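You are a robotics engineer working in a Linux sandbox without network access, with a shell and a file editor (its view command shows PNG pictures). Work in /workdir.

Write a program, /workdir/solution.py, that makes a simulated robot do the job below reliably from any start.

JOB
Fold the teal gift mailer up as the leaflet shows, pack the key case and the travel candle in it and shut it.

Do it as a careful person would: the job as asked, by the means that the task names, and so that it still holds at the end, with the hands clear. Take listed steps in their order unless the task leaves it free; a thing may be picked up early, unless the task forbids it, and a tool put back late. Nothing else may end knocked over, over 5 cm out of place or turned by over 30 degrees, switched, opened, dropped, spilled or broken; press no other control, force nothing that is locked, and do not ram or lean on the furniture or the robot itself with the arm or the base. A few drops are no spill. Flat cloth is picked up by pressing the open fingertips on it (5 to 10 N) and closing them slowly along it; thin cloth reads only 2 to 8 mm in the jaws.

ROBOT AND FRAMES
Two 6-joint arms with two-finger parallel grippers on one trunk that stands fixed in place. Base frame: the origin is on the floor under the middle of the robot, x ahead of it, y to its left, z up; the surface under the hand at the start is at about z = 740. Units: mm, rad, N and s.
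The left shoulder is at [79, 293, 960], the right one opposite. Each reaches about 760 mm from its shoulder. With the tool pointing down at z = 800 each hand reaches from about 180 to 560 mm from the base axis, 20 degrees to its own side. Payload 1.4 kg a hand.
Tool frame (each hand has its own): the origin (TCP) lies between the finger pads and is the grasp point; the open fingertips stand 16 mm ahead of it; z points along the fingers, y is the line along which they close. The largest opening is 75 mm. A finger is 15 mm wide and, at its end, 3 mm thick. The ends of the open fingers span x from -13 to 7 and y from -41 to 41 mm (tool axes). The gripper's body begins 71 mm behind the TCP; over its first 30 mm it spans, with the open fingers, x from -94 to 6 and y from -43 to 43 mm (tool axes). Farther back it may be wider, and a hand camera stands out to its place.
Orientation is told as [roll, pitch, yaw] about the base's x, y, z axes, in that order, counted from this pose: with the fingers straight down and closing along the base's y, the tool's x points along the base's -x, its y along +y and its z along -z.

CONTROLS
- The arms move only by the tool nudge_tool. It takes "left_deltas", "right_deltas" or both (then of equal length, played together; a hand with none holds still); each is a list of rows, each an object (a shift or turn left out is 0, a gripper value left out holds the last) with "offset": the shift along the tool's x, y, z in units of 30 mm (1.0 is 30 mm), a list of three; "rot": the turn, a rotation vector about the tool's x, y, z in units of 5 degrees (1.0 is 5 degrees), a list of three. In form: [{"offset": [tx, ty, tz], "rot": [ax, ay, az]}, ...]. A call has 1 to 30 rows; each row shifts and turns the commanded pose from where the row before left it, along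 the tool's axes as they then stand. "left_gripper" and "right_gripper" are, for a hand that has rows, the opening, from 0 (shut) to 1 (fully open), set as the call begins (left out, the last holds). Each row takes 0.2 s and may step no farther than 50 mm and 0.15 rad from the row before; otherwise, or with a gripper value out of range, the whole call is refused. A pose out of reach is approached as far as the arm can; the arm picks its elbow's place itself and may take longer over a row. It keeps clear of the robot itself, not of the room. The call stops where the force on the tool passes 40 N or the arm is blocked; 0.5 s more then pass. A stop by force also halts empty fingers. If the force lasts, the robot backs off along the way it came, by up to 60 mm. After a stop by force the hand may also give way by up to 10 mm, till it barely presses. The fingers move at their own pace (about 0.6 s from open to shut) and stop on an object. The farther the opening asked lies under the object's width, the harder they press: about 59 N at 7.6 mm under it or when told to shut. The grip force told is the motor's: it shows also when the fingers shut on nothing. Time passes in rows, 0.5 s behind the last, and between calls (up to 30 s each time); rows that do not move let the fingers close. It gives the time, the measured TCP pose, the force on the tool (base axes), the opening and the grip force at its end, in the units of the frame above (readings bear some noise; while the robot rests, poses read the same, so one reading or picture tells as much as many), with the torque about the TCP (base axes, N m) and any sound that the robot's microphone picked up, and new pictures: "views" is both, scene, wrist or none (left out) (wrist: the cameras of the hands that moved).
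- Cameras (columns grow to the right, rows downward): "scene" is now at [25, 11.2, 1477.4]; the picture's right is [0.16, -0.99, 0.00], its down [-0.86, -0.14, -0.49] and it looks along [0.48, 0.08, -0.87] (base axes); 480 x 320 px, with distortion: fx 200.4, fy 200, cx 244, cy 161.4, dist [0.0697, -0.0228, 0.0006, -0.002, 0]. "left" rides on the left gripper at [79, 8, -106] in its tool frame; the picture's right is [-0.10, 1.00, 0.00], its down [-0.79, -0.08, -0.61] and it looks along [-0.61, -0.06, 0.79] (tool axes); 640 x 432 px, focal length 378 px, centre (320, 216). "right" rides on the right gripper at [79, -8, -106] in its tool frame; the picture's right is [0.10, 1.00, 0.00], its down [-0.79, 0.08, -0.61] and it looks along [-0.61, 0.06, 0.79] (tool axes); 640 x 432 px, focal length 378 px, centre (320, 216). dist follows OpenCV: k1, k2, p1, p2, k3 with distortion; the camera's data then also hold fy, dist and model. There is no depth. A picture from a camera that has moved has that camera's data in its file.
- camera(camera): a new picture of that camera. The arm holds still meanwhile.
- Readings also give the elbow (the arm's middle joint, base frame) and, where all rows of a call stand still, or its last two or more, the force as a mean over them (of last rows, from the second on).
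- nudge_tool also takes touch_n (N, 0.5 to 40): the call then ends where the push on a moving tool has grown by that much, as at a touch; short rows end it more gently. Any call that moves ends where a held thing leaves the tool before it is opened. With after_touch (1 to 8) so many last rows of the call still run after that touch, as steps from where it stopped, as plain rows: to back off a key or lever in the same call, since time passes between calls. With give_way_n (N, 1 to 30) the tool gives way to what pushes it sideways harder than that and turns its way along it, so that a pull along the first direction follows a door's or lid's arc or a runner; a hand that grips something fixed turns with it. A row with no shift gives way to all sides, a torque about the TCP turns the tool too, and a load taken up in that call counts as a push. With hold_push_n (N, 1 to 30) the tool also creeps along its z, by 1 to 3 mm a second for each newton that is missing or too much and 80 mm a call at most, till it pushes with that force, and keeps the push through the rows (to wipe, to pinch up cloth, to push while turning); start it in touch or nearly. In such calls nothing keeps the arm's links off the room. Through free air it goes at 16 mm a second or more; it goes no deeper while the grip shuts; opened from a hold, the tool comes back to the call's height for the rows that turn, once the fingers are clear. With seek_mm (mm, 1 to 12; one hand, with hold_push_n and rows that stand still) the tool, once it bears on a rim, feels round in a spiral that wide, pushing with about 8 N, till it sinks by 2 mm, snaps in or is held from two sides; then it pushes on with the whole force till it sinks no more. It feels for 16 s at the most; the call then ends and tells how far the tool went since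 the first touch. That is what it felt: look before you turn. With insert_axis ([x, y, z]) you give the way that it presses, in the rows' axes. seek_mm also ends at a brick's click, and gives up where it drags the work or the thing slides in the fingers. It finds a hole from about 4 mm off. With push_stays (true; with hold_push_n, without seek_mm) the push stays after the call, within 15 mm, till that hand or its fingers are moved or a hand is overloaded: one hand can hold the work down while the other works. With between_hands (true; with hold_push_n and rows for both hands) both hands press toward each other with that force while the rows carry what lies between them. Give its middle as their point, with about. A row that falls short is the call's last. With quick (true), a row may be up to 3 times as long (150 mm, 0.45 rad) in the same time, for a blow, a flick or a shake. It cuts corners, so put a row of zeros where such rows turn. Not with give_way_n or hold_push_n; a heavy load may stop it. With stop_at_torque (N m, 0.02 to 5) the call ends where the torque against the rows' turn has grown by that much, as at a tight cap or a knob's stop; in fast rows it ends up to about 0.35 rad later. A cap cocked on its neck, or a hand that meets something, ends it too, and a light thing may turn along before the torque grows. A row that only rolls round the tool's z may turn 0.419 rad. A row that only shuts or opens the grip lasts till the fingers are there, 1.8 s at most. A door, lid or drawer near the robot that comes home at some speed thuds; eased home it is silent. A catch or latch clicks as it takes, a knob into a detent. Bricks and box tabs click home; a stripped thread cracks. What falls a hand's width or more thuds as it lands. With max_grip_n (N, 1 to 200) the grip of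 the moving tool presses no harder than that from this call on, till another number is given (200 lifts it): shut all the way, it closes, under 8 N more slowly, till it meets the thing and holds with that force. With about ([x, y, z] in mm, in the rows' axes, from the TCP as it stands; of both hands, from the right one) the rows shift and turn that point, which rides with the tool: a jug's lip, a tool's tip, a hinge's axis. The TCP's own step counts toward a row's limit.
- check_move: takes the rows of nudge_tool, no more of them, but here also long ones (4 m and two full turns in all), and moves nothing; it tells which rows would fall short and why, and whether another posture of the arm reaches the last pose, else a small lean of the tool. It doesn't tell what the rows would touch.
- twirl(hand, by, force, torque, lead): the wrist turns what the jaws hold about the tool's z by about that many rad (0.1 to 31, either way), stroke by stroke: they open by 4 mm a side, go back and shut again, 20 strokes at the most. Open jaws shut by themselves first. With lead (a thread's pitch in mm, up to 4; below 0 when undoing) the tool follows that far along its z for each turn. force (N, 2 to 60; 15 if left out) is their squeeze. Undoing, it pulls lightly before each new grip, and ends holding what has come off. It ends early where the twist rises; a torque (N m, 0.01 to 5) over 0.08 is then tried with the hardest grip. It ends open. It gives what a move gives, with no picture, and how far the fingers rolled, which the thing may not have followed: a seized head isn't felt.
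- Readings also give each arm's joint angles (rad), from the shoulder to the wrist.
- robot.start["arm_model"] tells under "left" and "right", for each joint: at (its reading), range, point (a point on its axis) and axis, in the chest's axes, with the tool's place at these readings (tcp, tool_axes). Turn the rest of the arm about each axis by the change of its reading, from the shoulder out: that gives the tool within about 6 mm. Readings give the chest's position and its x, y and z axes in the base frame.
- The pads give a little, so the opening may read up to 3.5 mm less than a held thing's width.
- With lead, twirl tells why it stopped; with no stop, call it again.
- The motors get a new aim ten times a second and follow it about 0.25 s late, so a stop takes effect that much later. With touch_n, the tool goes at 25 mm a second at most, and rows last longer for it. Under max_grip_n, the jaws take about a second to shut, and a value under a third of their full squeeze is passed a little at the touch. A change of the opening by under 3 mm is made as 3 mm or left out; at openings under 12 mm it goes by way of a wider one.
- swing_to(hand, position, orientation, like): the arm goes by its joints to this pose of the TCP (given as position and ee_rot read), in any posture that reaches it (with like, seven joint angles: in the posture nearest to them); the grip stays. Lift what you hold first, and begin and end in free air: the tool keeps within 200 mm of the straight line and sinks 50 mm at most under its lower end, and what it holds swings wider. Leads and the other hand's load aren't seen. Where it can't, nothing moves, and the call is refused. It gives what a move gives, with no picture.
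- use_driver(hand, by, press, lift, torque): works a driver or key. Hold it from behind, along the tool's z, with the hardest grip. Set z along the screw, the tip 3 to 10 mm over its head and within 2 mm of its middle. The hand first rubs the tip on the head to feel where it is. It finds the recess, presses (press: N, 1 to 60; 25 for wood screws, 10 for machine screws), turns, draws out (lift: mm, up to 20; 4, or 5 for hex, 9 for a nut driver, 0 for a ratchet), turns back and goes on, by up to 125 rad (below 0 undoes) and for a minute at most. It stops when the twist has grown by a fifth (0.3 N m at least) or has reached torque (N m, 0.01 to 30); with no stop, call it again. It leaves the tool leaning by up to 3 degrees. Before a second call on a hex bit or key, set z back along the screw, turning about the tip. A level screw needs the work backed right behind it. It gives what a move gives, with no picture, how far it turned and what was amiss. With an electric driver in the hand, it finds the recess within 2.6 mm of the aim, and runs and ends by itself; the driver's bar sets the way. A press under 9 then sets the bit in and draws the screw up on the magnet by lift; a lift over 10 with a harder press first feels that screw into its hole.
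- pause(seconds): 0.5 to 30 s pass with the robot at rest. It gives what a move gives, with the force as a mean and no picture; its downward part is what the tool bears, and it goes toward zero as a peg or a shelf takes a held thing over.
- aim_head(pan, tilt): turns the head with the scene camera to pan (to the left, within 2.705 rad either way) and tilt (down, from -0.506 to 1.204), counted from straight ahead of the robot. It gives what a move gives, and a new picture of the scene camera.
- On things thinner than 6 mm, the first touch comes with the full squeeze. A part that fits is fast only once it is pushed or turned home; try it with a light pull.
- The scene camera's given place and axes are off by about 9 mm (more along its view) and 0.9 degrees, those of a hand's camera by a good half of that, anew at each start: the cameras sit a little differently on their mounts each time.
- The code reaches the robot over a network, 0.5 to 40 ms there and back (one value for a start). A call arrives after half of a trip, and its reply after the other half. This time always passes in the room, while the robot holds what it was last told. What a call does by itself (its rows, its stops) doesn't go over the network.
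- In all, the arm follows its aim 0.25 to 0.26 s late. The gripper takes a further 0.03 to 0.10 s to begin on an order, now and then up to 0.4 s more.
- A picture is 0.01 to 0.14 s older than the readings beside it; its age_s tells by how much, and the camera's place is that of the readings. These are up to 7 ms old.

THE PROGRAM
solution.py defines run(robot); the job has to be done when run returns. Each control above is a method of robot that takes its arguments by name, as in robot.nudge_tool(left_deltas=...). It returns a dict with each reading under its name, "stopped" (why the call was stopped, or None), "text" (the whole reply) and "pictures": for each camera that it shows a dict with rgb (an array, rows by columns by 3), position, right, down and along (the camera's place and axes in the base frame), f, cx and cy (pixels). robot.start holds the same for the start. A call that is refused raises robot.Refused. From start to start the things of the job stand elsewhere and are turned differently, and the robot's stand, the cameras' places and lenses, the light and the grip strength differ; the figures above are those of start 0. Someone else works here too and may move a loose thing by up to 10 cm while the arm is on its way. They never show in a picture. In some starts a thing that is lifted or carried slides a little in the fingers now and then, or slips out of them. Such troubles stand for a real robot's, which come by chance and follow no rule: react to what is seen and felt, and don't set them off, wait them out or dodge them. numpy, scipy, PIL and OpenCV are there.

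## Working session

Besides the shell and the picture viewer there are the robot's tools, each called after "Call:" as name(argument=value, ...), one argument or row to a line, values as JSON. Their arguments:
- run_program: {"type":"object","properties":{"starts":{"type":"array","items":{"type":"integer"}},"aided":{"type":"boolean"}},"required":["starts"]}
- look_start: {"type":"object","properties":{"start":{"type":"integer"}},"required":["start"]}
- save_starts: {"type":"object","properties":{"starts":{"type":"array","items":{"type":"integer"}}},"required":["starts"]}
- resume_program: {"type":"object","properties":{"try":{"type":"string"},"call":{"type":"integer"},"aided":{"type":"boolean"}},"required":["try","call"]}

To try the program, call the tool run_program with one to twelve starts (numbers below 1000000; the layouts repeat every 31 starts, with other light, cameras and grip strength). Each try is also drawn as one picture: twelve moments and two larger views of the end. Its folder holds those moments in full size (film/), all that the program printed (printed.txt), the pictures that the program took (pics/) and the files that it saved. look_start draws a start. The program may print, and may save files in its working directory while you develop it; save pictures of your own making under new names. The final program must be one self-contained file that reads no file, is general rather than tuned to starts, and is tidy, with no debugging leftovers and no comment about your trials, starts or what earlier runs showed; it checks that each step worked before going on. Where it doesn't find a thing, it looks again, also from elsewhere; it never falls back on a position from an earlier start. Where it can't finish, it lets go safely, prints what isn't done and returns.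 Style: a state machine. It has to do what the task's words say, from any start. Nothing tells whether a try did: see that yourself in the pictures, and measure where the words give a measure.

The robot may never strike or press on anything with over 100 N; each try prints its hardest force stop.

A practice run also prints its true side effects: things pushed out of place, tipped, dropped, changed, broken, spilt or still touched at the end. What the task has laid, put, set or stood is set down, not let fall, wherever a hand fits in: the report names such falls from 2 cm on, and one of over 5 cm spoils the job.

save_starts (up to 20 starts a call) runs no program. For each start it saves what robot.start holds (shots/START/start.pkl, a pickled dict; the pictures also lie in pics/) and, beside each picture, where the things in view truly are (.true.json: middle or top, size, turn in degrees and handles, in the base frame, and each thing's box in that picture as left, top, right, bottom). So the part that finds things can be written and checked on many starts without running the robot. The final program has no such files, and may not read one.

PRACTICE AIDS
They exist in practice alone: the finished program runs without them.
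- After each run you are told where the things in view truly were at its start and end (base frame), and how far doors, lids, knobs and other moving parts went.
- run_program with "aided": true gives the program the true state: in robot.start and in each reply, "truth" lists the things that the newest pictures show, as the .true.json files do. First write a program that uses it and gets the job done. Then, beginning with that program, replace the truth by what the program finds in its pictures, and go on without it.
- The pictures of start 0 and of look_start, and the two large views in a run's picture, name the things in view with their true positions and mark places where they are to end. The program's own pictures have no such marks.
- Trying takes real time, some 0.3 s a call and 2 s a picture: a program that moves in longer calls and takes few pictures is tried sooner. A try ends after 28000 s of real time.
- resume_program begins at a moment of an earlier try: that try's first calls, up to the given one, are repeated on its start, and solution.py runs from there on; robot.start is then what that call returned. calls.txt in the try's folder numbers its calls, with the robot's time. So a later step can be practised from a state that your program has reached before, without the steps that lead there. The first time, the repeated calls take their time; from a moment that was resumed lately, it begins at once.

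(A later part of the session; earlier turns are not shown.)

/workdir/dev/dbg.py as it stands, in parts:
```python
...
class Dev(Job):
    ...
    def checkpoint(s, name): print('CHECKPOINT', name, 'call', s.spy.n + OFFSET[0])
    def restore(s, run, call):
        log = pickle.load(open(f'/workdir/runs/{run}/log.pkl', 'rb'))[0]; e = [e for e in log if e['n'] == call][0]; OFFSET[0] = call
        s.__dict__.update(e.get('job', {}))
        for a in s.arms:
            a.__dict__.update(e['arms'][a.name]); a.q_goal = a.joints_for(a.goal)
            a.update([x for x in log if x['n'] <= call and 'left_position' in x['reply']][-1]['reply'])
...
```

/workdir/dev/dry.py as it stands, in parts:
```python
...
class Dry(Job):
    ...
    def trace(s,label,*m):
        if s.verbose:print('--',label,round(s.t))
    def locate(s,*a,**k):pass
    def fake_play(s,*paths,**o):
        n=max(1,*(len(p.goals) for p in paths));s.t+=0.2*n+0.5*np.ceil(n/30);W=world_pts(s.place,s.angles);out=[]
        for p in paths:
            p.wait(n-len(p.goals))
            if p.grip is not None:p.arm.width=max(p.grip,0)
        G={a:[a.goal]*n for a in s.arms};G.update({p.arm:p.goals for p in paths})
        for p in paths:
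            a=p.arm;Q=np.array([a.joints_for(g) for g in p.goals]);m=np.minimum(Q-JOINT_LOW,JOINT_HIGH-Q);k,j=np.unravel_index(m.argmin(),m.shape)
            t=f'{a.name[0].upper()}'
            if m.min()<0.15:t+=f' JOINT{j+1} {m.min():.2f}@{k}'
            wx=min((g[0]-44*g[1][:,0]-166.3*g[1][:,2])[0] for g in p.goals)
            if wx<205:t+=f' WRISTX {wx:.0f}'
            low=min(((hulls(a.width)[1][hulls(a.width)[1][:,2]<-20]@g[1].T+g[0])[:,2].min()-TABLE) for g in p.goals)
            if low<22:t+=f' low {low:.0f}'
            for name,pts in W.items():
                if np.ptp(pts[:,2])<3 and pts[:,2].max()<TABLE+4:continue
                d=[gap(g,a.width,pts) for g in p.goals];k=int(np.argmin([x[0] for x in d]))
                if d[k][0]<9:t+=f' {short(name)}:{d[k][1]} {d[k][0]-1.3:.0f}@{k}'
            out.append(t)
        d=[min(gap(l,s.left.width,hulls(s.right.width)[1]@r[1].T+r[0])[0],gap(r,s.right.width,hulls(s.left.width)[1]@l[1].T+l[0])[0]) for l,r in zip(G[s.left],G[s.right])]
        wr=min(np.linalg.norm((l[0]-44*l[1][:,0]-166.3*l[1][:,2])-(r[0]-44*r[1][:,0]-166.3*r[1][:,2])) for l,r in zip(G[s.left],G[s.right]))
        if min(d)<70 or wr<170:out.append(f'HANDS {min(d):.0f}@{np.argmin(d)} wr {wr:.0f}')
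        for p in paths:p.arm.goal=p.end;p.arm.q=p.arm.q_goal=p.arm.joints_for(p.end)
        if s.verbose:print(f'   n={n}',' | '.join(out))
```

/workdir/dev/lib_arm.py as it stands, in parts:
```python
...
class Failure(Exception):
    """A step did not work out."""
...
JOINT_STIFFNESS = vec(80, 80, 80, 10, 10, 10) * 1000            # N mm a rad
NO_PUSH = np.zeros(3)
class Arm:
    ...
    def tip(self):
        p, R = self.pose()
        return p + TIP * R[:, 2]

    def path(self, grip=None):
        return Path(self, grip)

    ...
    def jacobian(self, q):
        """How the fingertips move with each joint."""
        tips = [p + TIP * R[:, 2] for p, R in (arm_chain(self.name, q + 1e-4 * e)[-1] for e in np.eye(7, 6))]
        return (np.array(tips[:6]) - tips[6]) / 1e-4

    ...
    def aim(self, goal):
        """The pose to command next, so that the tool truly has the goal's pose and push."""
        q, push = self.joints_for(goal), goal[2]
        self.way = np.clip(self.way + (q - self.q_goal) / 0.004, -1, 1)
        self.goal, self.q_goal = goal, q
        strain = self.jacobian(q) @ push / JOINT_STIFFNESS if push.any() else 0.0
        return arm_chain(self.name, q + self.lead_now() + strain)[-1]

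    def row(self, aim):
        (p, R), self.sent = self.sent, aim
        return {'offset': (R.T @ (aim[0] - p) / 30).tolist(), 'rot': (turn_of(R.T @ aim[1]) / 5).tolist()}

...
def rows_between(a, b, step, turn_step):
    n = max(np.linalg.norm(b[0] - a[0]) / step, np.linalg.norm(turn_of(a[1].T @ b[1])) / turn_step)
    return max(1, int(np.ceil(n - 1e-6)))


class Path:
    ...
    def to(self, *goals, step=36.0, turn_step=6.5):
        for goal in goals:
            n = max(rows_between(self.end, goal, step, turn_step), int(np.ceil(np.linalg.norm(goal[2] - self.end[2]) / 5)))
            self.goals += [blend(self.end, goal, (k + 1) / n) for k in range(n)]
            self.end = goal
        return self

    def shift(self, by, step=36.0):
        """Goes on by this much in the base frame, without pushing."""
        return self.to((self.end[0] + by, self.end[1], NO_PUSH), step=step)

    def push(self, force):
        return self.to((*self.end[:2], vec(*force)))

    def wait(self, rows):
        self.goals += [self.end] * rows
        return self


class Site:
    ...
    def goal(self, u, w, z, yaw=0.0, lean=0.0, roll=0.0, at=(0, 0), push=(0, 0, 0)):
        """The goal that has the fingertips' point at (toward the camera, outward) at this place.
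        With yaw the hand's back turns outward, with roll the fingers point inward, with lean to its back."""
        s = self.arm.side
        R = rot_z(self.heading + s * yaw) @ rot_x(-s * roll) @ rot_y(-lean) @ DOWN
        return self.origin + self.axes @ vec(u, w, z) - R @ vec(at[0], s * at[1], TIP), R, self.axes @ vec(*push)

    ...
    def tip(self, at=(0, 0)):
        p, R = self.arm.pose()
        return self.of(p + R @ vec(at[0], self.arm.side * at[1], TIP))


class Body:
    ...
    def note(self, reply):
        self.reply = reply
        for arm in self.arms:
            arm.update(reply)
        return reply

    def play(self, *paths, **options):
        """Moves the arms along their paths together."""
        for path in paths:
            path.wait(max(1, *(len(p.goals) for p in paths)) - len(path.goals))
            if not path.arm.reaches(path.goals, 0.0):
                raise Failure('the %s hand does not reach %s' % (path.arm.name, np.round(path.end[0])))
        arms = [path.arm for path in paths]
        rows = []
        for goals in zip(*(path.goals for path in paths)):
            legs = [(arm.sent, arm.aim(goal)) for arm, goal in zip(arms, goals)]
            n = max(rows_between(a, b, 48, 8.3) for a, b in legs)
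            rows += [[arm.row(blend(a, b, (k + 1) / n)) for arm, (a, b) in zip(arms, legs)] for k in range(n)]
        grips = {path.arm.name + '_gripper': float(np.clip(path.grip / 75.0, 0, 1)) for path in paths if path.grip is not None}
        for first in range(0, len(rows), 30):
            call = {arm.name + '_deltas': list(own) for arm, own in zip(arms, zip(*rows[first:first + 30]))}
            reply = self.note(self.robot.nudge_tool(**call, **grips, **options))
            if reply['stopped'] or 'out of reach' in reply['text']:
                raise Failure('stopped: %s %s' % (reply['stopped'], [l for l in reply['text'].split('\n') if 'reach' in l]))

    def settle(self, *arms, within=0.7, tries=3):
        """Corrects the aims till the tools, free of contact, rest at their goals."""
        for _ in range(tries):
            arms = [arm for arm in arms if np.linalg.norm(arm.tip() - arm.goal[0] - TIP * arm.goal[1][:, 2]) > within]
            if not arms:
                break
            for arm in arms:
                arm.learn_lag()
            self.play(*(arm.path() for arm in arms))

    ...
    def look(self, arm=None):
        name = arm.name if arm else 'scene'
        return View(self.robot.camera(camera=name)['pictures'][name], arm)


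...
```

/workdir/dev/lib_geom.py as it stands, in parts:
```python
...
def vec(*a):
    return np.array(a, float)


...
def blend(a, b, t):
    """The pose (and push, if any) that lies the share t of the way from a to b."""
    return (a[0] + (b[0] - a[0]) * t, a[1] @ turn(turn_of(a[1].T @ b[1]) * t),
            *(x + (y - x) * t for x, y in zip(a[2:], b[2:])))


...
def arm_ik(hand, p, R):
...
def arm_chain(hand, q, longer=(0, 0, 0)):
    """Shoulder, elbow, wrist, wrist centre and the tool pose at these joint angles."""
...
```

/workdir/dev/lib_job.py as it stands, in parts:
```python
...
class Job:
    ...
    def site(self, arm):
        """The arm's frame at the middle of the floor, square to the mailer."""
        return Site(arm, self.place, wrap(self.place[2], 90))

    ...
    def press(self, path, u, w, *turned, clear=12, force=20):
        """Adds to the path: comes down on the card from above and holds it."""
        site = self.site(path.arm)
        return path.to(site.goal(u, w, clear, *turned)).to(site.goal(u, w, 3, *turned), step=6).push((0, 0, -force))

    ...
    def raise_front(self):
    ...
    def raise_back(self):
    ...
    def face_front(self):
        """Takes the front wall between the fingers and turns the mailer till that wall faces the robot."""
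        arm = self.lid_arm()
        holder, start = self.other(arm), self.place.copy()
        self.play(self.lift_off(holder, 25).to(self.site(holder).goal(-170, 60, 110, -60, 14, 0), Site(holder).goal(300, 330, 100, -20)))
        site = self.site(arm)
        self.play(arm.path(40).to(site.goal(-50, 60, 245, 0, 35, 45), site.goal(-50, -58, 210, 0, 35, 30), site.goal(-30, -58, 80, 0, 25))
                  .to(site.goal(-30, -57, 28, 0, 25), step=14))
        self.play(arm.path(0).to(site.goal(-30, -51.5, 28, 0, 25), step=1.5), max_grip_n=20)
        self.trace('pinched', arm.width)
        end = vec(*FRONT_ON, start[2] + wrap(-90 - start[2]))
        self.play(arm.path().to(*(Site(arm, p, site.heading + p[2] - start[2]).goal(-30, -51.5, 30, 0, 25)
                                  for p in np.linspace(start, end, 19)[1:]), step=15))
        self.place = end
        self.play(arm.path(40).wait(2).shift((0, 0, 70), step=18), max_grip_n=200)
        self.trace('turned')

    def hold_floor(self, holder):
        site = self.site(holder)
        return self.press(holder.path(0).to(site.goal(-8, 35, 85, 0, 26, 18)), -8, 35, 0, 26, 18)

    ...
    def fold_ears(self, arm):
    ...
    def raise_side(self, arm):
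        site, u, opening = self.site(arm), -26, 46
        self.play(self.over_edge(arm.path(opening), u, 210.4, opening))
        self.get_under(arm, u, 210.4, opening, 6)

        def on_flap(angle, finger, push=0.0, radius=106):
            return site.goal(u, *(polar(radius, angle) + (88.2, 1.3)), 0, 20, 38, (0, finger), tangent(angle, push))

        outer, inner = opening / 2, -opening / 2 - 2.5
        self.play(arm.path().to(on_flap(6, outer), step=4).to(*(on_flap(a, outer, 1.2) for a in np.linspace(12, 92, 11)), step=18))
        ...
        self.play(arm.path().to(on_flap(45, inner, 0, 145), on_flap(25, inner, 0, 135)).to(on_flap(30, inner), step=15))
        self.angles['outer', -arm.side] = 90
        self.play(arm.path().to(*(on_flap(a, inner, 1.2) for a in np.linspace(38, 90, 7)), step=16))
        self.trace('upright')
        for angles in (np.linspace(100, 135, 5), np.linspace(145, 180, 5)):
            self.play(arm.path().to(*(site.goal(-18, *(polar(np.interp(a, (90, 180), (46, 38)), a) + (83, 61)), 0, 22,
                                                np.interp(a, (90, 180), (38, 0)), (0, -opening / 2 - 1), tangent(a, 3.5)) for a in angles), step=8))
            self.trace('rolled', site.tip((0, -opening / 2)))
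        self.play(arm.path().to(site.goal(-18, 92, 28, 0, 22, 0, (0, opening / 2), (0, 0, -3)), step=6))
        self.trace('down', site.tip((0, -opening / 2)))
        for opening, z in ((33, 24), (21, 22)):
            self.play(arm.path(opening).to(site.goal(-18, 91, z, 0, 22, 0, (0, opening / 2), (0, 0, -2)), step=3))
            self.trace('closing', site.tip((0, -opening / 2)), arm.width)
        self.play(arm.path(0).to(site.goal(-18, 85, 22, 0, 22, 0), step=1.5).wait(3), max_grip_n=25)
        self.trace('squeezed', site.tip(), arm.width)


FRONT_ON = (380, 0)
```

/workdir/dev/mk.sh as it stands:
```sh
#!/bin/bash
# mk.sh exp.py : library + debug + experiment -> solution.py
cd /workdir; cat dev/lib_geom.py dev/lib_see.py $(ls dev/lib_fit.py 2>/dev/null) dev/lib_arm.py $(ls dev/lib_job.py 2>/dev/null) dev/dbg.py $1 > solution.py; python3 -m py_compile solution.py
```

```bash
cd /workdir; sed -i 's/040_start29/041_start29/' /tmp/u.py; python3 /tmp/u.py | sed -n '/----/,$p' | sed 's/\.0 / /g; s/HIT //g'
```

```text
----
0 0 body-fing 157 202; 0 0 body-fing 159 193; 0 0 fing-fing 137 187; 0 0 fing-tip 143 180; 0 46 fing-fing 155 168; 0 46 fing-tip 152 180; 1 0 body-body 124 150; 1 0 body-body 125 160; 1 0 body-body 130 160; 1 0 body-cam 142 167; 1 0 body-fing 133 182; 1 0 body-fing 136 176; 1 0 body-fing 150 184; 1 0 body-fing 158 195; 1 0 body-rail 116 145; 1 0 body-rail 140 175; 1 0 body-wrist 126 153; 1 0 fing-fing 119 169; 1 0 fing-fing 126 151; 1 0 fing-fing 126 168; 1 0 fing-fing 133 166; 1 0 fing-fing 135 167; 1 0 fing-fing 137 167; 1 0 fing-rail 123 154; 1 0 fing-rail 130 176; 1 0 fing-rail 135 171; 1 0 fing-rail 135 174; 1 0 rail-tip 130 175; 1 0 ok rail-rail 149 210; 1 46 body-fing 119 163; 1 46 body-fing 128 165; 1 46 body-fing 130 147; 1 46 body-fing 138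 172; 1 46 body-fing 142 163; 1 46 body-fing 150 197; 1 46 body-fing 187 213; 1 46 body-rail 142 150; 1 46 body-wrist 126 168; 1 46 cam-wrist 133 165; 1 46 fing-fing 122 144; 1 46 fing-fing 126 168; 1 46 fing-fing 131 145; 1 46 fing-fing 132 170; 1 46 fing-fing 139 177; 1 46 fing-fing 141 173; 1 46 fing-fing 144 175; 1 46 fing-fing 154 168; 1 46 fing-rail 135 149; 1 46 fing-rail 172 210; 1 46 fing-tip 118 163; 1 46 rail-rail 131 164; 1 46 rail-rail 137 160; 1 46 rail-rail 146 173; 1 46 rail-tip 173 200; 1 46 rail-tip 179 206; 1 46 ok body-body 176 213; 1 46 ok body-fing 160 200; 1 46 ok body-fing 164 204; 1 46 ok body-fing 189 230; 1 46 ok body-fing 221 272; 1 46 ok fing-fing 136 171; 1 46 ok fing-rail 158 200; 1 46 ok fing-rail 181 229; 2 0 body-body 117 149; 2 0 body-body 127 151; 2 0 body-fing 138 166; 2 0 body-fing 167 200; 2 0 body-tip 170 187; 2 0 body-tip 174 213; 2 0 body-wrist 123 164; 2 0 cam-wrist 133 151; 2 0 fing-fing 139 167; 2 0 fing-rail 126 153; 2 0 rail-tip 144 175; 2 0 ok cam-fing 191 204; 2 46 body-body 131 146; 2 46 body-body 151 173; 2 46 body-fing 144 163; 2 46 fing-fing 125 143; 2 46 fing-fing 152 181; 2 46 fing-rail 127 145; 2 46 rail-rail 137 164; 2 46 ok body-fing 177 220; 3 0 body-body 119 149; 3 0 body-body 121 145; 3 0 body-body 126 156; 3 0 body-rail 121 150; 3 0 rail-rail 141 168; 3 46 tip-wrist 180 214; 4 0 body-fing 148 179; 4 0 body-fing 154 177; 4 0 body-rail 129 167; 4 46 body-tip 148 170; 4 46 rail-wrist 179 199; 5 0 cam-rail 121 148; 5 0 rail-tip 158 178; 5 46 body-rail 131 149; 5 46 body-tip 205 218; 5 46 ok cam-tip 193 229; 6 46 fing-wrist 167 197; 6 46 rail-rail 132 156; 7 0 body-rail 161 187; 7 0 rail-tip 150 189; 7 0 tip-wrist 184 221; 8 0 body-rail 134 163; 8 0 body-rail 136 170; 8 0 cam-wrist 184 202; 8 46 fing-rail 144 169;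 8 46 ok body-tip 247 291; 9 0 body-rail 137 165; 9 0 body-rail 141 163; 9 0 rail-tip 135 166; 10 0 rail-wrist 149 178; 10 0 rail-wrist 169 192; 10 46 body-tip 211 244; 11 0 body-rail 128 151; 11 0 rail-wrist 146 172; 14 0 body-rail 144 170; 14 46 ok tip-wrist 215 244; 15 0 rail-wrist 154 176; 15 0 rail-wrist 160 202; 15 46 body-rail 139 161; 15 46 body-tip 189 208; 17 0 rail-wrist 139 164; 17 0 rail-wrist 177 202; 17 46 body-rail 127 157; 19 46 rail-rail 133 155; 20 46 body-tip 192 212; 21 0 body-tip 189 213; 22 46 body-rail 123 156; 26 46 body-tip 149 159; 26 46 body-tip 222 235; 27 46 rail-wrist 203 215; 28 0 body-rail 127 156; 29 0 body-wrist 137 163; 31 0 body-tip 191 225; 32 46 body-wrist 130 139; 33 0 body-tip 185 212; 33 46 body-rail 146 158; 33 46 body-wrist 155 161; 34 46 body-fing 155 167; 34 46 rail-rail 138 163; 36 0 body-tip 198 220; 36 46 body-wrist 159 162; 37 0 body-wrist 152 171; 41 0 body-tip 179 201; 44 46 rail-rail 137 157
```

```bash
cd /workdir; cat > /tmp/v.py <<'E'
exec(open('/workdir/dev/dry.py').read())
import re
from scipy.optimize import differential_evolution
out=pickle.load(open('/workdir/runs/041_start29/coll.pkl','rb'));S=[]
for kind,A,B,t in out:
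    m=re.search(r'row (\d+): ([^;]*); short by ([\d.]+)',t)
    if not m or 'other' not in m[2]: continue
    k=int(m[1])-1
    if k<2:continue
    L=(A[k][0]+vec(0,float(m[3]),0),A[k][1]);S.append((L,B[k],arm_chain('left',arm_ik('left',*L))[2],arm_chain('right',arm_ik('right',*B[k]))[2]))
Lp,LR,Rp,RR=[np.array([s[i][j] for s in S]) for i in (0,1) for j in (0,1)];L4,R4=np.array([s[2] for s in S]),np.array([s[3] for s in S])
def res(x):
    s=x[:-1].reshape(-1,3);c=np.c_[s[:,0],0*s[:,0],s[:,1]];r=np.r_[s[:,2],x[-1]]
    a=np.concatenate([Lp[:,None]+np.einsum('nij,kj->nki',LR,c),L4[:,None]],1);b=np.concatenate([Rp[:,None]+np.einsum('nij,kj->nki',RR,c),R4[:,None]],1)
    return (np.linalg.norm(a[:,:,None]-b[:,None],axis=-1)-r[:,None]-r).min((1,2))
best=None;rng=np.random.default_rng(0)
for i in range(60):
    x0=np.r_[-44,-75,60,-44,-150,45,0,-20,20,80,-110,25,40]+rng.normal(0,15,13)
    f=least_squares(res,x0,loss='soft_l1')
    if best is None or f.cost<best.cost:best=f
print(best.x,best.fun.std(),np.abs(best.fun).max(),len(S))
E
python3 /tmp/v.py
```

```text
[ -69.9  -29.    17.8  -40.3 -164.7   69.6    8.6   59.    19.8   97.2  -77.8  -14.    55.3] 11.5538363687565 40.7885065483851 133
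```

```bash
cd /workdir; python3 - <<'E'
p='/workdir/dev/dry.py';s=open(p).read()
s=s.replace("""            wx=min((g[0]-44*g[1][:,0]-166.3*g[1][:,2])[0] for g in p.goals)
            if wx<205:t+=f' WRISTX {wx:.0f}'
""","""            C=[arm_chain(a.name,q+a.jacobian(q)@g[2]/JOINT_STIFFNESS)[-1] for q,g in zip(Q,p.goals)]
            for nm,at,top in (('WRISTX',(-44,0,-166.3),975),('CAMX',(79,0,-106),900)):
                wx=min([999]+[x[0] for x in (c[0]+c[1]@at for c in C) if x[2]<top])
                if wx<220:t+=f' {nm} {wx:.0f}'
""")
open(p,'w').write(s)
p='/workdir/dev/lib_job.py';s=open(p).read()
s=s.replace("self.press(holder.path(0).to(site.goal(-8, 35, 85, 0, 26, 18)), -8, 35, 0, 26, 18)","self.press(holder.path(0).to(site.goal(-8, 35, 85, 0, 22, 18)), -8, 35, 0, 22, 18, force=13)")
open(p,'w').write(s)
E
cat > /tmp/t.py <<'E'
exec(open('/workdir/dev/dry.py').read())
j=Dry((445,5,9));j.raise_front();j.raise_back();j.face_front()
j.play(j.hold_floor(j.left))
E
python3 /tmp/t.py | grep -E "WRIST|CAM|JOINT" ;python3 /tmp/t.py | tail -1
cat > dev/x.py <<'E'
def experiment(j):
    j.restore('038_start29', 62)
    j.play(j.hold_floor(j.left)); j.body.look()
    j.fold_ears(j.right); j.body.look(j.right); j.locate(); j.checkpoint('ears')
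    j.raise_side(j.right)
    j.body.look(j.right); j.body.look(j.left)
    j.play(j.right.path(30).wait(3).shift((0, 0, 70), step=15), max_grip_n=200); j.trace('released'); j.body.look(j.right); j.locate()
E
dev/mk.sh dev/x.py
```

```text
   n=22 L
```

Call:
resume_program(
  try="runs/038_start29",
  call=62,
  aided=true,
)

```text
start 29: the program ran to its end; ended at 157 s after 3 calls; force stops 0; side effects: gift is still touched; picture: runs/042_start29/film.png
truly, at the start (base frame, mm): teal gift mailer middle [440.0, 5.0, 741.0], turned 9.0 degrees; key case middle [272.0, 291.0, 748.0], turned 137.0 degrees; teal gift mailer inside top [440.0, 9.0, 743.0], turned 9.0 degrees; travel candle middle [431.0, -344.0, 749.0], turned -137.0 degrees; teal gift mailer left lid wing middle [318.0, 149.0, 741.0], turned to 0.0 degrees (shut 90.0, open 0.0); teal gift mailer lid middle [416.0, 164.0, 741.0], turned to -0.0 degrees (shut 90.0, open 0.0); teal gift mailer left front ear middle [346.0, -90.0, 741.0], turned to -0.0 degrees (shut 90.0, open 0.0); teal gift mailer tuck flap middle [404.0, 238.0, 741.0], turned to -0.0 degrees (shut 90.0, open 0.0); teal gift mailer left back ear middle [322.0, 67.0, 741.0], turned to 0.0 degrees (shut 90.0, open 0.0); teal gift mailer back wall middle [428.0, 85.0, 741.0], turned to -0.0 degrees (shut 90.0, open 0.0); teal gift mailer front wall middle [452.0, -75.0, 741.0], turned to 0.0 degrees (shut 90.0, open 0.0); teal gift mailer left outer wall middle [324.0, -13.0, 741.0], turned to -0.0 degrees (shut 90.0, open 0.0); teal gift mailer left wall top middle [291.0, -18.0, 741.0], turned to -0.0 degrees (shut 90.0, open 0.0); teal gift mailer right lid wing middle [513.0, 179.0, 741.0], turned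 to 0.0 degrees (shut 90.0, open 0.0); teal gift mailer left inner wall middle [259.0, -23.0, 741.0], turned to -0.0 degrees (shut 90.0, open 0.0); teal gift mailer right back ear middle [534.0, 100.0, 741.0], turned to 0.0 degrees (shut 90.0, open 0.0)
truly, at the end (base frame, mm): teal gift mailer middle [379.0, -6.0, 741.0], turned -90.0 degrees; key case middle [272.0, 291.0, 748.0], turned 137.0 degrees; teal gift mailer inside top [383.0, -6.0, 743.0], turned -90.0 degrees; travel candle middle [431.0, -344.0, 749.0], turned -137.0 degrees; teal gift mailer front wall middle [322.0, -6.0, 770.0], turned to 79.3 degrees (shut 90.0, open 0.0); teal gift mailer left front ear middle [322.0, 102.0, 769.0], turned to -0.1 degrees (shut 90.0, open 0.0); teal gift mailer left outer wall middle [379.0, 112.0, 742.0], turned to 0.1 degrees (shut 90.0, open 0.0); teal gift mailer back wall middle [440.0, -5.0, 770.0], turned to 72.1 degrees (shut 90.0, open 0.0); teal gift mailer right front ear middle [323.0, -113.0, 769.0], turned to -0.1 degrees (shut 90.0, open 0.0); teal gift mailer left back ear middle [439.0, 102.0, 768.0], turned to -1.3 degrees (shut 90.0, open 0.0); teal gift mailer right inner wall middle [380.0, -188.0, 742.0], turned to 0.0 degrees (shut 90.0, open 0.0); teal gift mailer left wall top middle [379.0, 145.0, 742.0], turned to -0.5 degrees (shut 90.0, open 0.0); teal gift mailer right wall top middle [380.0, -157.0, 742.0], turned to 0.0 degrees (shut 90.0, open 0.0); teal gift mailer right outer wall middle [379.0, -124.0, 742.0], turned to 0.2 degrees (shut 90.0, open 0.0); teal gift mailer lid middle [464.0, -5.0, 845.0], turned to 0.4 degrees (shut 90.0, open 0.0); teal gift mailer left inner wall middle [378.0, 177.0, 742.0], turned to 0.5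 degrees (shut 90.0, open 0.0)
truly, parts that move: teal gift mailer left lid wing turns from 90 (shut) to 0 (open) degrees: 0 at the start, 0 to 0.3 on the way, 0.3 at the end; teal gift mailer lid turns from 90 (shut) to 0 (open) degrees: -0 at the start, -0 to 0.4 on the way, 0.4 at the end; teal gift mailer left front ear turns from 90 (shut) to 0 (open) degrees: -0 at the start, -0.1 to -0 on the way, -0.1 at the end; teal gift mailer tuck flap turns from 90 (shut) to 0 (open) degrees: -0 at the start, -0 to 1.3 on the way, 1.3 at the end; teal gift mailer left back ear turns from 90 (shut) to 0 (open) degrees: 0 at the start, -1.3 to 0 on the way, -1.3 at the end; teal gift mailer back wall turns from 90 (shut) to 0 (open) degrees: -0 at the start, -0 to 72.1 on the way, 72.1 at the end; teal gift mailer front wall turns from 90 (shut) to 0 (open) degrees: 0 at the start, 0 to 79.3 on the way, 79.3 at the end; teal gift mailer left outer wall turns from 90 (shut) to 0 (open) degrees: -0 at the start, -0 to 0.1 on the way, 0.1 at the end
FAIL stopped: None ["right hand out of reach, approached as far as the arm can: row 8 (row 8: the arm would meet the robot's body; short by 18.0 mm and 0.105 rad)"]
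```

```bash
cd /workdir; sed -i 's/FRONT_ON = (380, 0)/FRONT_ON = (420, 0)/; s/site.goal(-30, -51.5, 28, 0, 25), step=1.5), max_grip_n=20/site.goal(-30, -51.5, 28, 0, 25), step=1.5).wait(4), max_grip_n=20/' dev/lib_job.py
cat > /tmp/t.py <<'E'
exec(open('/workdir/dev/dry.py').read())
j=Dry((445,5,9));j.verbose=False;j.raise_front();j.raise_back();j.verbose=True;j.face_front()
j.play(j.hold_floor(j.left));j.fold_ears(j.right);j.raise_side(j.right)
E
python3 /tmp/t.py | grep -E "WRIST|CAM|JOINT|--" | tr '\n' ' '
cat > dev/x.py <<'E'
def experiment(j):
    j.restore('038_start29', 56); j.face_front(); j.locate(); j.checkpoint('turned')
    j.play(j.hold_floor(j.left)); j.body.look()
    j.fold_ears(j.right); j.body.look(j.right); j.locate(); j.checkpoint('ears')
    j.raise_side(j.right)
    j.body.look(j.right); j.body.look(j.left)
    j.play(j.right.path(30).wait(3).shift((0, 0, 70), step=15), max_grip_n=200); j.trace('released'); j.body.look(j.right); j.locate()
E
dev/mk.sh dev/x.py
```

```text
-- pinched 92 -- turned 97 -- front ear over 109 -- free 116 -- back ear over 122 -- free 129 -- under 140 -- upright 144 -- let go 145 -- upright 150 -- rolled 152 -- rolled 154 -- down 155 -- closing 156 -- closing 158 -- squeezed 159 
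```

Call:
resume_program(
  try="runs/038_start29",
  call=56,
  aided=true,
)

```text
start 29: the program ran to its end; ended at 219 s after 39 calls; force stops 0; side effects: gift is still touched; gift right inner is still touched; picture: runs/043_start29/film.png
truly, at the start (base frame, mm): teal gift mailer middle [440.0, 5.0, 741.0], turned 9.0 degrees; key case middle [272.0, 291.0, 748.0], turned 137.0 degrees; teal gift mailer inside top [440.0, 9.0, 743.0], turned 9.0 degrees; travel candle middle [431.0, -344.0, 749.0], turned -137.0 degrees; teal gift mailer left lid wing middle [318.0, 149.0, 741.0], turned to 0.0 degrees (shut 90.0, open 0.0); teal gift mailer lid middle [416.0, 164.0, 741.0], turned to -0.0 degrees (shut 90.0, open 0.0); teal gift mailer left front ear middle [346.0, -90.0, 741.0], turned to -0.0 degrees (shut 90.0, open 0.0); teal gift mailer tuck flap middle [404.0, 238.0, 741.0], turned to -0.0 degrees (shut 90.0, open 0.0); teal gift mailer left back ear middle [322.0, 67.0, 741.0], turned to 0.0 degrees (shut 90.0, open 0.0); teal gift mailer back wall middle [428.0, 85.0, 741.0], turned to -0.0 degrees (shut 90.0, open 0.0); teal gift mailer front wall middle [452.0, -75.0, 741.0], turned to 0.0 degrees (shut 90.0, open 0.0); teal gift mailer left outer wall middle [324.0, -13.0, 741.0], turned to -0.0 degrees (shut 90.0, open 0.0); teal gift mailer left wall top middle [291.0, -18.0, 741.0], turned to -0.0 degrees (shut 90.0, open 0.0); teal gift mailer right lid wing middle [513.0, 179.0, 741.0], turned to 0.0 degrees (shut 90.0, open 0.0); teal gift mailer left inner wall middle [259.0, -23.0, 741.0], turned to -0.0 degrees (shut 90.0, open 0.0); teal gift mailer right back ear middle [534.0, 100.0, 741.0], turned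 to 0.0 degrees (shut 90.0, open 0.0)
truly, at the end (base frame, mm): teal gift mailer middle [420.0, -4.0, 741.0], turned -90.0 degrees; key case middle [272.0, 291.0, 748.0], turned 137.0 degrees; teal gift mailer inside top [424.0, -4.0, 743.0], turned -90.0 degrees; travel candle middle [431.0, -344.0, 749.0], turned -137.0 degrees; teal gift mailer right inner wall middle [420.0, -81.0, 824.0], turned to 11.1 degrees (shut 90.0, open 0.0); teal gift mailer right wall top middle [420.0, -104.0, 802.0], turned to 49.3 degrees (shut 90.0, open 0.0); teal gift mailer front wall middle [358.0, -4.0, 769.0], turned to 68.8 degrees (shut 90.0, open 0.0); teal gift mailer right front ear middle [380.0, -90.0, 776.0], turned to 86.6 degrees (shut 90.0, open 0.0); teal gift mailer right outer wall middle [420.0, -99.0, 770.0], turned to 76.5 degrees (shut 90.0, open 0.0); teal gift mailer left outer wall middle [419.0, 114.0, 742.0], turned to 0.1 degrees (shut 90.0, open 0.0); teal gift mailer left front ear middle [358.0, 104.0, 768.0], turned to -0.1 degrees (shut 90.0, open 0.0); teal gift mailer back wall middle [483.0, -3.0, 769.0], turned to 67.8 degrees (shut 90.0, open 0.0); teal gift mailer right back ear middle [462.0, -91.0, 776.0], turned to 83.3 degrees (shut 90.0, open 0.0); teal gift mailer left back ear middle [482.0, 104.0, 767.0], turned to -1.3 degrees (shut 90.0, open 0.0); teal gift mailer right lid wing middle [513.0, -102.0, 843.0], turned to 0.0 degrees (shut 90.0, open 0.0); teal gift mailer left wall top middle [419.0, 147.0, 742.0], turned to -0.5 degrees (shut 90.0, open 0.0)
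truly, parts that move: teal gift mailer left lid wing turns from 90 (shut) to 0 (open) degrees: 0 at the start, 0 to 0.3 on the way, 0.3 at the end; teal gift mailer lid turns from 90 (shut) to 0 (open) degrees: -0 at the start, -0 to 11.5 on the way, 0.6 at the end; teal gift mailer left front ear turns from 90 (shut) to 0 (open) degrees: -0 at the start, -0.1 to -0 on the way, -0.1 at the end; teal gift mailer tuck flap turns from 90 (shut) to 0 (open) degrees: -0 at the start, -0 to 1.7 on the way, 1.3 at the end; teal gift mailer left back ear turns from 90 (shut) to 0 (open) degrees: 0 at the start, -2.4 to 0.1 on the way, -1.3 at the end; teal gift mailer back wall turns from 90 (shut) to 0 (open) degrees: -0 at the start, -0 to 136.2 on the way, 67.8 at the end; teal gift mailer front wall turns from 90 (shut) to 0 (open) degrees: 0 at the start, 0 to 86 on the way, 68.8 at the end; teal gift mailer left outer wall turns from 90 (shut) to 0 (open) degrees: -0 at the start, -0 to 0.1 on the way, 0.1 at the end
59 144s pinched 9.9 fr=80 ba=74 | [439.8  10.    8.4] 
61 150s turned fr=79 ba=73 | [420.4  -3.6 -89.5] 
CHECKPOINT turned call 62
66 162s front ear over [-28.5  58.   16. ] fr=78 ba=73 feR=149 | [420.4  -3.6 -89.5] 
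68 170s free fr=78 ba=73 feR=87 | [420.4  -3.6 -89.7] 
70 176s back ear over [28.2 57.6 20.4] fr=78 ba=70 feR=87 beR=140 | [420.4  -3.6 -89.7] 
72 184s free fr=77 ba=70 feR=84 beR=82 | [420.4  -3.6 -89.7] 
CHECKPOINT ears call 74
80 197s under [-27.9 200.9  14.5] fr=77 ba=70 oR=8 tR=4 iR=4 feR=84 beR=82 | [420.4  -3.6 -89.7] 
81 201s upright fr=77 ba=70 oR=89 tR=8 iR=6 feR=89 beR=89 | [420.4  -3.6 -89.7] 
82 202s let go fr=77 ba=70 oR=41 feR=87 beR=82 | [420.4  -3.6 -89.7] 
84 208s upright fr=77 ba=70 oR=89 tR=4 iR=4 feR=89 beR=89 | [420.4  -3.6 -89.7] 
85 210s rolled [-21.2  43.2  93.6] fr=77 ba=70 oR=93 tR=40 iR=14 feR=104 beR=100 | [420.4  -3.6 -89.7] 
86 211s rolled [-19.9  38.3  67.4] fr=77 ba=70 oR=90 tR=65 iR=24 feR=93 beR=96 | [420.4  -3.6 -89.7] 
87 213s down [-19.9  37.4  65. ] fr=77 ba=70 oR=90 tR=68 iR=22 feR=95 beR=98 | [420.4  -3.6 -89.5] 
88 214s closing [19.9 42.2 65.9] 33.3 fr=77 ba=70 oR=96 tR=68 iR=15 feR=120 beR=114 | [420.4  -3.6 -89.5] 
89 215s closing [23.6 53.  64.4] 21.3 fr=74 ba=71 oR=98 tR=69 iR=11 feR=129 beR=122 | [420.4  -3.6 -89.5] 
90 217s squeezed [22.7 70.5 63.2] 0.0 fr=71 ba=69 oR=100 tR=73 iR=8 feR=128 beR=123 | [420.4  -3.6 -89.5] 
93 219s released fr=69 ba=68 oR=77 tR=49 iR=11 feR=87 beR=83 | [419.8  -3.6 -89.9]
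```

```bash
cd /workdir
python3 - <<'E'
p='/workdir/dev/lib_job.py';s=open(p).read()
s=s.replace("self.site(arm), -26, 46","self.site(arm), -26, 60")
a=s.index("        self.play(arm.path().to(site.goal(-18, 92, 28");b=s.index("            self.play(arm.path(opening).to(site.goal(-18, 91, z")
s=s[:a]+'''        self.play(arm.path().to(site.goal(-18, 105, 48, 0, 22, 0, (0, opening / 2), (0, 0, -3)), step=5))
        self.trace('down', site.tip((0, -opening / 2)))
        for opening, z in ((48, 40), (44, 30), (33, 24), (21, 22)):
'''+s[b:]
s=s.replace("site.goal(-18, 91, z,","site.goal(-18, 92, z,")
open(p,'w').write(s)
E
cat > dev/x.py <<'E'
def experiment(j):
    j.restore('043_start29', 74)
    j.raise_side(j.right)
    j.body.look(j.right); j.body.look(j.left)
    j.play(j.right.path(30).wait(3).shift((0, 0, 70), step=15), max_grip_n=200); j.trace('released'); j.body.look(j.right); j.locate()
E
dev/mk.sh dev/x.py
```

```text
(no output)
```

Call:
resume_program(
  try="runs/043_start29",
  call=74,
  aided=true,
)

```text
start 29: the program ran to its end; ended at 218 s after 17 calls; force stops 0; side effects: gift right side is still touched; gift right inner is still touched; picture: runs/044_start29/film.png
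truly, at the start (base frame, mm): teal gift mailer middle [440.0, 5.0, 741.0], turned 9.0 degrees; key case middle [272.0, 291.0, 748.0], turned 137.0 degrees; teal gift mailer inside top [440.0, 9.0, 743.0], turned 9.0 degrees; travel candle middle [431.0, -344.0, 749.0], turned -137.0 degrees; teal gift mailer left lid wing middle [318.0, 149.0, 741.0], turned to 0.0 degrees (shut 90.0, open 0.0); teal gift mailer lid middle [416.0, 164.0, 741.0], turned to -0.0 degrees (shut 90.0, open 0.0); teal gift mailer left front ear middle [346.0, -90.0, 741.0], turned to -0.0 degrees (shut 90.0, open 0.0); teal gift mailer tuck flap middle [404.0, 238.0, 741.0], turned to -0.0 degrees (shut 90.0, open 0.0); teal gift mailer left back ear middle [322.0, 67.0, 741.0], turned to 0.0 degrees (shut 90.0, open 0.0); teal gift mailer back wall middle [428.0, 85.0, 741.0], turned to -0.0 degrees (shut 90.0, open 0.0); teal gift mailer front wall middle [452.0, -75.0, 741.0], turned to 0.0 degrees (shut 90.0, open 0.0); teal gift mailer left outer wall middle [324.0, -13.0, 741.0], turned to -0.0 degrees (shut 90.0, open 0.0); teal gift mailer left wall top middle [291.0, -18.0, 741.0], turned to -0.0 degrees (shut 90.0, open 0.0); teal gift mailer right lid wing middle [513.0, 179.0, 741.0], turned to 0.0 degrees (shut 90.0, open 0.0); teal gift mailer left inner wall middle [259.0, -23.0, 741.0], turned to -0.0 degrees (shut 90.0, open 0.0); teal gift mailer right back ear middle [534.0, 100.0, 741.0], turned to 0.0 degrees (shut 90.0, open 0.0)
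truly, at the end (base frame, mm): teal gift mailer middle [420.0, -3.0, 741.0], turned -89.0 degrees; key case middle [272.0, 291.0, 748.0], turned 137.0 degrees; teal gift mailer inside top [424.0, -3.0, 743.0], turned -89.0 degrees; travel candle middle [431.0, -344.0, 749.0], turned -137.0 degrees; teal gift mailer right front ear middle [385.0, -89.0, 774.0], turned to 89.2 degrees (shut 90.0, open 0.0); teal gift mailer right inner wall middle [421.0, -77.0, 778.0], turned to 107.9 degrees (shut 90.0, open 0.0); teal gift mailer right outer wall middle [421.0, -92.0, 771.0], turned to 89.3 degrees (shut 90.0, open 0.0); teal gift mailer right wall top middle [421.0, -90.0, 803.0], turned to 52.3 degrees (shut 90.0, open 0.0); teal gift mailer front wall middle [362.0, -4.0, 770.0], turned to 77.0 degrees (shut 90.0, open 0.0); teal gift mailer right back ear middle [462.0, -88.0, 776.0], turned to 89.3 degrees (shut 90.0, open 0.0); teal gift mailer back wall middle [483.0, -3.0, 769.0], turned to 68.6 degrees (shut 90.0, open 0.0); teal gift mailer left outer wall middle [419.0, 115.0, 742.0], turned to 0.1 degrees (shut 90.0, open 0.0); teal gift mailer left front ear middle [362.0, 103.0, 769.0], turned to -0.1 degrees (shut 90.0, open 0.0); teal gift mailer left wall top middle [419.0, 147.0, 742.0], turned to -0.5 degrees (shut 90.0, open 0.0); teal gift mailer right lid wing middle [512.0, -101.0, 843.0], turned to 0.0 degrees (shut 90.0, open 0.0); teal gift mailer lid middle [511.0, -3.0, 843.0], turned to 0.6 degrees (shut 90.0, open 0.0)
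truly, parts that move: teal gift mailer left lid wing turns from 90 (shut) to 0 (open) degrees: 0 at the start, 0 to 0.3 on the way, 0.3 at the end; teal gift mailer lid turns from 90 (shut) to 0 (open) degrees: -0 at the start, -0 to 0.8 on the way, 0.6 at the end; teal gift mailer left front ear turns from 90 (shut) to 0 (open) degrees: -0 at the start, -0.1 to -0 on the way, -0.1 at the end; teal gift mailer tuck flap turns from 90 (shut) to 0 (open) degrees: -0 at the start, -0 to 1.3 on the way, 1.3 at the end; teal gift mailer left back ear turns from 90 (shut) to 0 (open) degrees: 0 at the start, -1.3 to 0 on the way, -1.3 at the end; teal gift mailer back wall turns from 90 (shut) to 0 (open) degrees: -0 at the start, -0 to 73.9 on the way, 68.6 at the end; teal gift mailer front wall turns from 90 (shut) to 0 (open) degrees: 0 at the start, 0 to 86 on the way, 77 at the end; teal gift mailer left outer wall turns from 90 (shut) to 0 (open) degrees: -0 at the start, -0 to 0.1 on the way, 0.1 at the end
80 197s under [-26.5 201.5  13.3] fr=77 ba=70 oR=7 tR=4 iR=4 feR=84 beR=82 | [420.4  -3.4 -89.7] 
81 201s upright fr=77 ba=70 oR=88 tR=7 iR=6 feR=89 beR=89 | [420.4  -3.4 -89.7] 
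82 202s let go fr=77 ba=70 oR=41 feR=87 beR=82 | [420.4  -3.4 -89.7] 
84 208s upright fr=77 ba=70 oR=89 tR=4 iR=4 feR=89 beR=89 | [420.4  -3.4 -89.7] 
85 209s rolled [-22.   45.2  92.3] fr=77 ba=70 oR=94 tR=40 iR=14 feR=106 beR=101 | [420.4  -3.4 -89.7] 
86 211s rolled [-21.1  41.3  57.5] fr=77 ba=69 oR=88 tR=70 iR=32 feR=91 beR=94 | [420.4  -3.4 -89.7] 
87 212s down [-21.5  43.7  46.6] fr=77 ba=69 oR=89 tR=67 iR=51 feR=91 beR=93 | [420.4  -3.4 -89.7] 
88 213s closing [-21.2  44.8  38.3] 48.3 fr=77 ba=69 oR=87 tR=65 iR=63 feR=89 beR=88 | [420.4  -3.4 -89.7] 
89 215s closing [-18.6  48.5  30.4] 43.8 fr=77 ba=69 oR=88 tR=61 iR=76 feR=89 beR=88 | [420.4  -3.4 -89.7] 
90 216s closing [-18.   58.3  27. ] 33.3 fr=77 ba=69 oR=89 tR=58 iR=91 feR=89 beR=90 | [420.4  -3.4 -89.7] 
FAIL stopped: stopped in row 3 (right hand): the held thing left the tool; the commanded pose is now the measured one []
```

```bash
cd /workdir; python3 - <<'E'
p='/workdir/dev/lib_arm.py';s=open(p).read()
a=s.index("        arms = [path.arm for path in paths]\n");b=s.index("    def settle(")
s=s[:a]+'''        arms = [path.arm for path in paths]
        aims = [[arm.aim(goal) for arm, goal in zip(arms, goals)] for goals in zip(*(path.goals for path in paths))]
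        grips = {path.arm.name + '_gripper': float(np.clip(path.grip / 75.0, 0, 1)) for path in paths if path.grip is not None}
        while aims:
            played = []
            while aims and len(played) < 30:
                last = played[-1] if played else [arm.sent for arm in arms]
                n = max(rows_between(a, b, 48, 8.3) for a, b in zip(last, aims[0]))
                played.append([blend(a, b, 1 / n) for a, b in zip(last, aims[0])] if n > 1 else aims.pop(0))
            rows = {arm.name + '_deltas': [arm.row(aim) for aim in own] for arm, own in zip(arms, zip(*played))}
            reply = self.note(self.robot.nudge_tool(**rows, **grips, **options))
            why = reply['stopped'] or ''
            for arm in self.arms:
                if 'now the measured' in why and arm in arms:
                    arm.sent = arm.read
            if 'left the tool' in why:
                aims = played[int(re.search(r'row (\\d+)', why)[1]) - 1:] + aims
            elif why or 'out of reach' in reply['text']:
                raise Failure('stopped: %s %s' % (why, [l for l in reply['text'].split('\\n') if 'reach' in l]))

'''+s[b:]
open(p,'w').write(s)
E
sed -i '1i import re\n' dev/lib_geom.py
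cat > dev/x.py <<'E'
def experiment(j):
    j.restore('044_start29', 90); arm = j.right; site = j.site(arm)
    j.play(arm.path(21).to(site.goal(-18, 92, 22, 0, 22, 0, (0, 10.5), (0, 0, -2)), step=3)); j.trace('21', arm.width)
    j.play(arm.path(0).to(site.goal(-18, 85, 22, 0, 22, 0), step=1.5).wait(5), max_grip_n=25); j.trace('squeezed', site.tip(), arm.width)
    j.body.look(j.right); j.body.look(j.left); j.body.look()
    for f in (8, 16):
        j.play(arm.path().push((0, 0, -f)).wait(3)); j.trace('pressed', f, site.tip(), arm.width)
    j.body.look(j.right); j.body.look(j.left); j.body.look()
    j.play(arm.path().push(NO_PUSH))
    j.play(j.right.path(30).wait(5), max_grip_n=200); j.trace('released'); j.body.look(j.right); j.locate()
E
dev/mk.sh dev/x.py
```

```text
(no output)
```

Call:
resume_program(
  try="runs/044_start29",
  call=90,
  aided=true,
)

```text
start 29: the program ran to its end; ended at 226 s after 14 calls; force stops 0; side effects: gift is still touched; gift right inner is still touched; picture: runs/045_start29/film.png
truly, at the start (base frame, mm): teal gift mailer middle [440.0, 5.0, 741.0], turned 9.0 degrees; key case middle [272.0, 291.0, 748.0], turned 137.0 degrees; teal gift mailer inside top [440.0, 9.0, 743.0], turned 9.0 degrees; travel candle middle [431.0, -344.0, 749.0], turned -137.0 degrees; teal gift mailer left lid wing middle [318.0, 149.0, 741.0], turned to 0.0 degrees (shut 90.0, open 0.0); teal gift mailer lid middle [416.0, 164.0, 741.0], turned to -0.0 degrees (shut 90.0, open 0.0); teal gift mailer left front ear middle [346.0, -90.0, 741.0], turned to -0.0 degrees (shut 90.0, open 0.0); teal gift mailer tuck flap middle [404.0, 238.0, 741.0], turned to -0.0 degrees (shut 90.0, open 0.0); teal gift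 mailer left back ear middle [322.0, 67.0, 741.0], turned to 0.0 degrees (shut 90.0, open 0.0); teal gift mailer back wall middle [428.0, 85.0, 741.0], turned to -0.0 degrees (shut 90.0, open 0.0); teal gift mailer front wall middle [452.0, -75.0, 741.0], turned to 0.0 degrees (shut 90.0, open 0.0); teal gift mailer left outer wall middle [324.0, -13.0, 741.0], turned to -0.0 degrees (shut 90.0, open 0.0); teal gift mailer left wall top middle [291.0, -18.0, 741.0], turned to -0.0 degrees (shut 90.0, open 0.0); teal gift mailer right lid wing middle [513.0, 179.0, 741.0], turned to 0.0 degrees (shut 90.0, open 0.0); teal gift mailer left inner wall middle [259.0, -23.0, 741.0], turned to -0.0 degrees (shut 90.0, open 0.0); teal gift mailer right back ear middle [534.0, 100.0, 741.0], turned to 0.0 degrees (shut 90.0, open 0.0)
truly, at the end (base frame, mm): teal gift mailer middle [420.0, -3.0, 741.0], turned -90.0 degrees; key case middle [272.0, 291.0, 748.0], turned 137.0 degrees; teal gift mailer inside top [424.0, -3.0, 743.0], turned -90.0 degrees; travel candle middle [431.0, -344.0, 749.0], turned -137.0 degrees; teal gift mailer right front ear middle [386.0, -89.0, 774.0], turned to 89.2 degrees (shut 90.0, open 0.0); teal gift mailer right inner wall middle [421.0, -75.0, 780.0], turned to 110.4 degrees (shut 90.0, open 0.0); teal gift mailer right outer wall middle [421.0, -92.0, 771.0], turned to 89.1 degrees (shut 90.0, open 0.0); teal gift mailer right wall top middle [421.0, -90.0, 803.0], turned to 42.0 degrees (shut 90.0, open 0.0); teal gift mailer front wall middle [363.0, -4.0, 770.0], turned to 77.7 degrees (shut 90.0, open 0.0); teal gift mailer right back ear middle [463.0, -88.0, 776.0], turned to 89.0 degrees (shut 90.0, open 0.0); teal gift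 mailer left front ear middle [362.0, 103.0, 769.0], turned to -0.1 degrees (shut 90.0, open 0.0); teal gift mailer left outer wall middle [419.0, 115.0, 742.0], turned to 0.1 degrees (shut 90.0, open 0.0); teal gift mailer back wall middle [483.0, -3.0, 769.0], turned to 67.4 degrees (shut 90.0, open 0.0); teal gift mailer left back ear middle [482.0, 104.0, 767.0], turned to -1.3 degrees (shut 90.0, open 0.0); teal gift mailer left wall top middle [419.0, 147.0, 742.0], turned to -0.5 degrees (shut 90.0, open 0.0); teal gift mailer right lid wing middle [514.0, -101.0, 843.0], turned to 0.0 degrees (shut 90.0, open 0.0)
truly, parts that move: teal gift mailer left lid wing turns from 90 (shut) to 0 (open) degrees: 0 at the start, 0 to 0 on the way, 0 at the end; teal gift mailer lid turns from 90 (shut) to 0 (open) degrees: -0 at the start, -0 to 0.7 on the way, 0.7 at the end; teal gift mailer left front ear turns from 90 (shut) to 0 (open) degrees: -0 at the start, -0.1 to -0 on the way, -0.1 at the end; teal gift mailer tuck flap turns from 90 (shut) to 0 (open) degrees: -0 at the start, -0 to -0 on the way, -0 at the end; teal gift mailer left back ear turns from 90 (shut) to 0 (open) degrees: 0 at the start, -1.3 to 0 on the way, -1.3 at the end; teal gift mailer back wall turns from 90 (shut) to 0 (open) degrees: -0 at the start, -0 to 69.8 on the way, 67.4 at the end; teal gift mailer front wall turns from 90 (shut) to 0 (open) degrees: 0 at the start, 0 to 77.7 on the way, 77.7 at the end; teal gift mailer left outer wall turns from 90 (shut) to 0 (open) degrees: -0 at the start, -0 to 0.1 on the way, 0.1 at the end
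91 217s 21 23.1 fr=77 ba=69 oR=89 tR=53 iR=106 feR=89 beR=89 | [420.4  -3.4 -89.7] 
92 220s squeezed [-17.7  82.1  26.2] 16.5 fr=77 ba=68 oR=90 tR=51 iR=116 feR=89 beR=89 | [420.4  -3.4 -89.7] 
96 222s pressed 8 [-18.6  82.9  25.4] 15.9 fr=77 ba=68 oR=90 tR=51 iR=117 feR=89 beR=90 | [420.4  -3.4 -89.7] 
97 223s pressed 16 [-20.4  84.1  23.5] 11.7 fr=78 ba=68 oR=90 tR=51 iR=123 feR=90 beR=90 | [420.4  -3.4 -89.7] 
102 226s released fr=78 ba=67 oR=89 tR=42 iR=110 feR=89 beR=89 | [420.4  -3.4 -89.7]
```

```bash
cd /workdir; cat dev/show.py; ls runs/045_start29/pics; python3 dev/show.py 045_start29 3,4,5,6 2 1.0
```

```text
import sys,glob,cv2,numpy as np,os
# usage: show.py RUN idx,idx.. [cols] [scale]   (indices into pics taken after the start; 'all')
run=sorted(glob.glob(f'runs/{sys.argv[1]}*'))[-1] if sys.argv[1]!='last' else sorted(glob.glob('runs/*'),key=lambda s:int(os.path.basename(s).split('_')[0]))[-1]
fs=sorted([f for f in glob.glob(run+'/pics/*.png') if not os.path.basename(f).startswith('000')],key=lambda f:(int(os.path.basename(f).split('_')[0]),f))
a=sys.argv[2]
idx=range(len(fs)) if a=='all' else (range(len(fs))[slice(*[int(x) if x else None for x in a.split(':')])] if ':' in a else [int(i) for i in a.split(',')])
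cols=int(sys.argv[3]) if len(sys.argv)>3 else 2;sc=float(sys.argv[4]) if len(sys.argv)>4 else 1
W,H=int(640*sc),int(432*sc);ims=[]
for i in idx:
    im=cv2.imread(fs[i])
    if 'scene' in fs[i]: pass
    im=cv2.resize(im,(W,H),interpolation=cv2.INTER_AREA if sc<1 and 'scene' not in fs[i] else cv2.INTER_CUBIC)
    im=(255*(im/255.)**0.75).astype('uint8')
    cv2.putText(im,f'{i}:'+os.path.basename(fs[i])[:-4],(3,14),0,0.5,(0,0,255),1);ims.append(im)
while len(ims)%cols:ims.append(np.zeros((H,W,3),'uint8'))
cv2.imwrite('v/a.png',np.vstack([np.hstack(ims[i:i+cols]) for i in range(0,len(ims),cols)]));print(run,len(fs))
126_right.json
126_right.png
127_left.json
127_left.png
128_scene.json
128_scene.png
131_right.json
131_right.png
132_left.json
132_left.png
133_scene.json
133_scene.png
136_right.json
136_right.png
137_scene.json
137_scene.png
runs/045_start29 8
```

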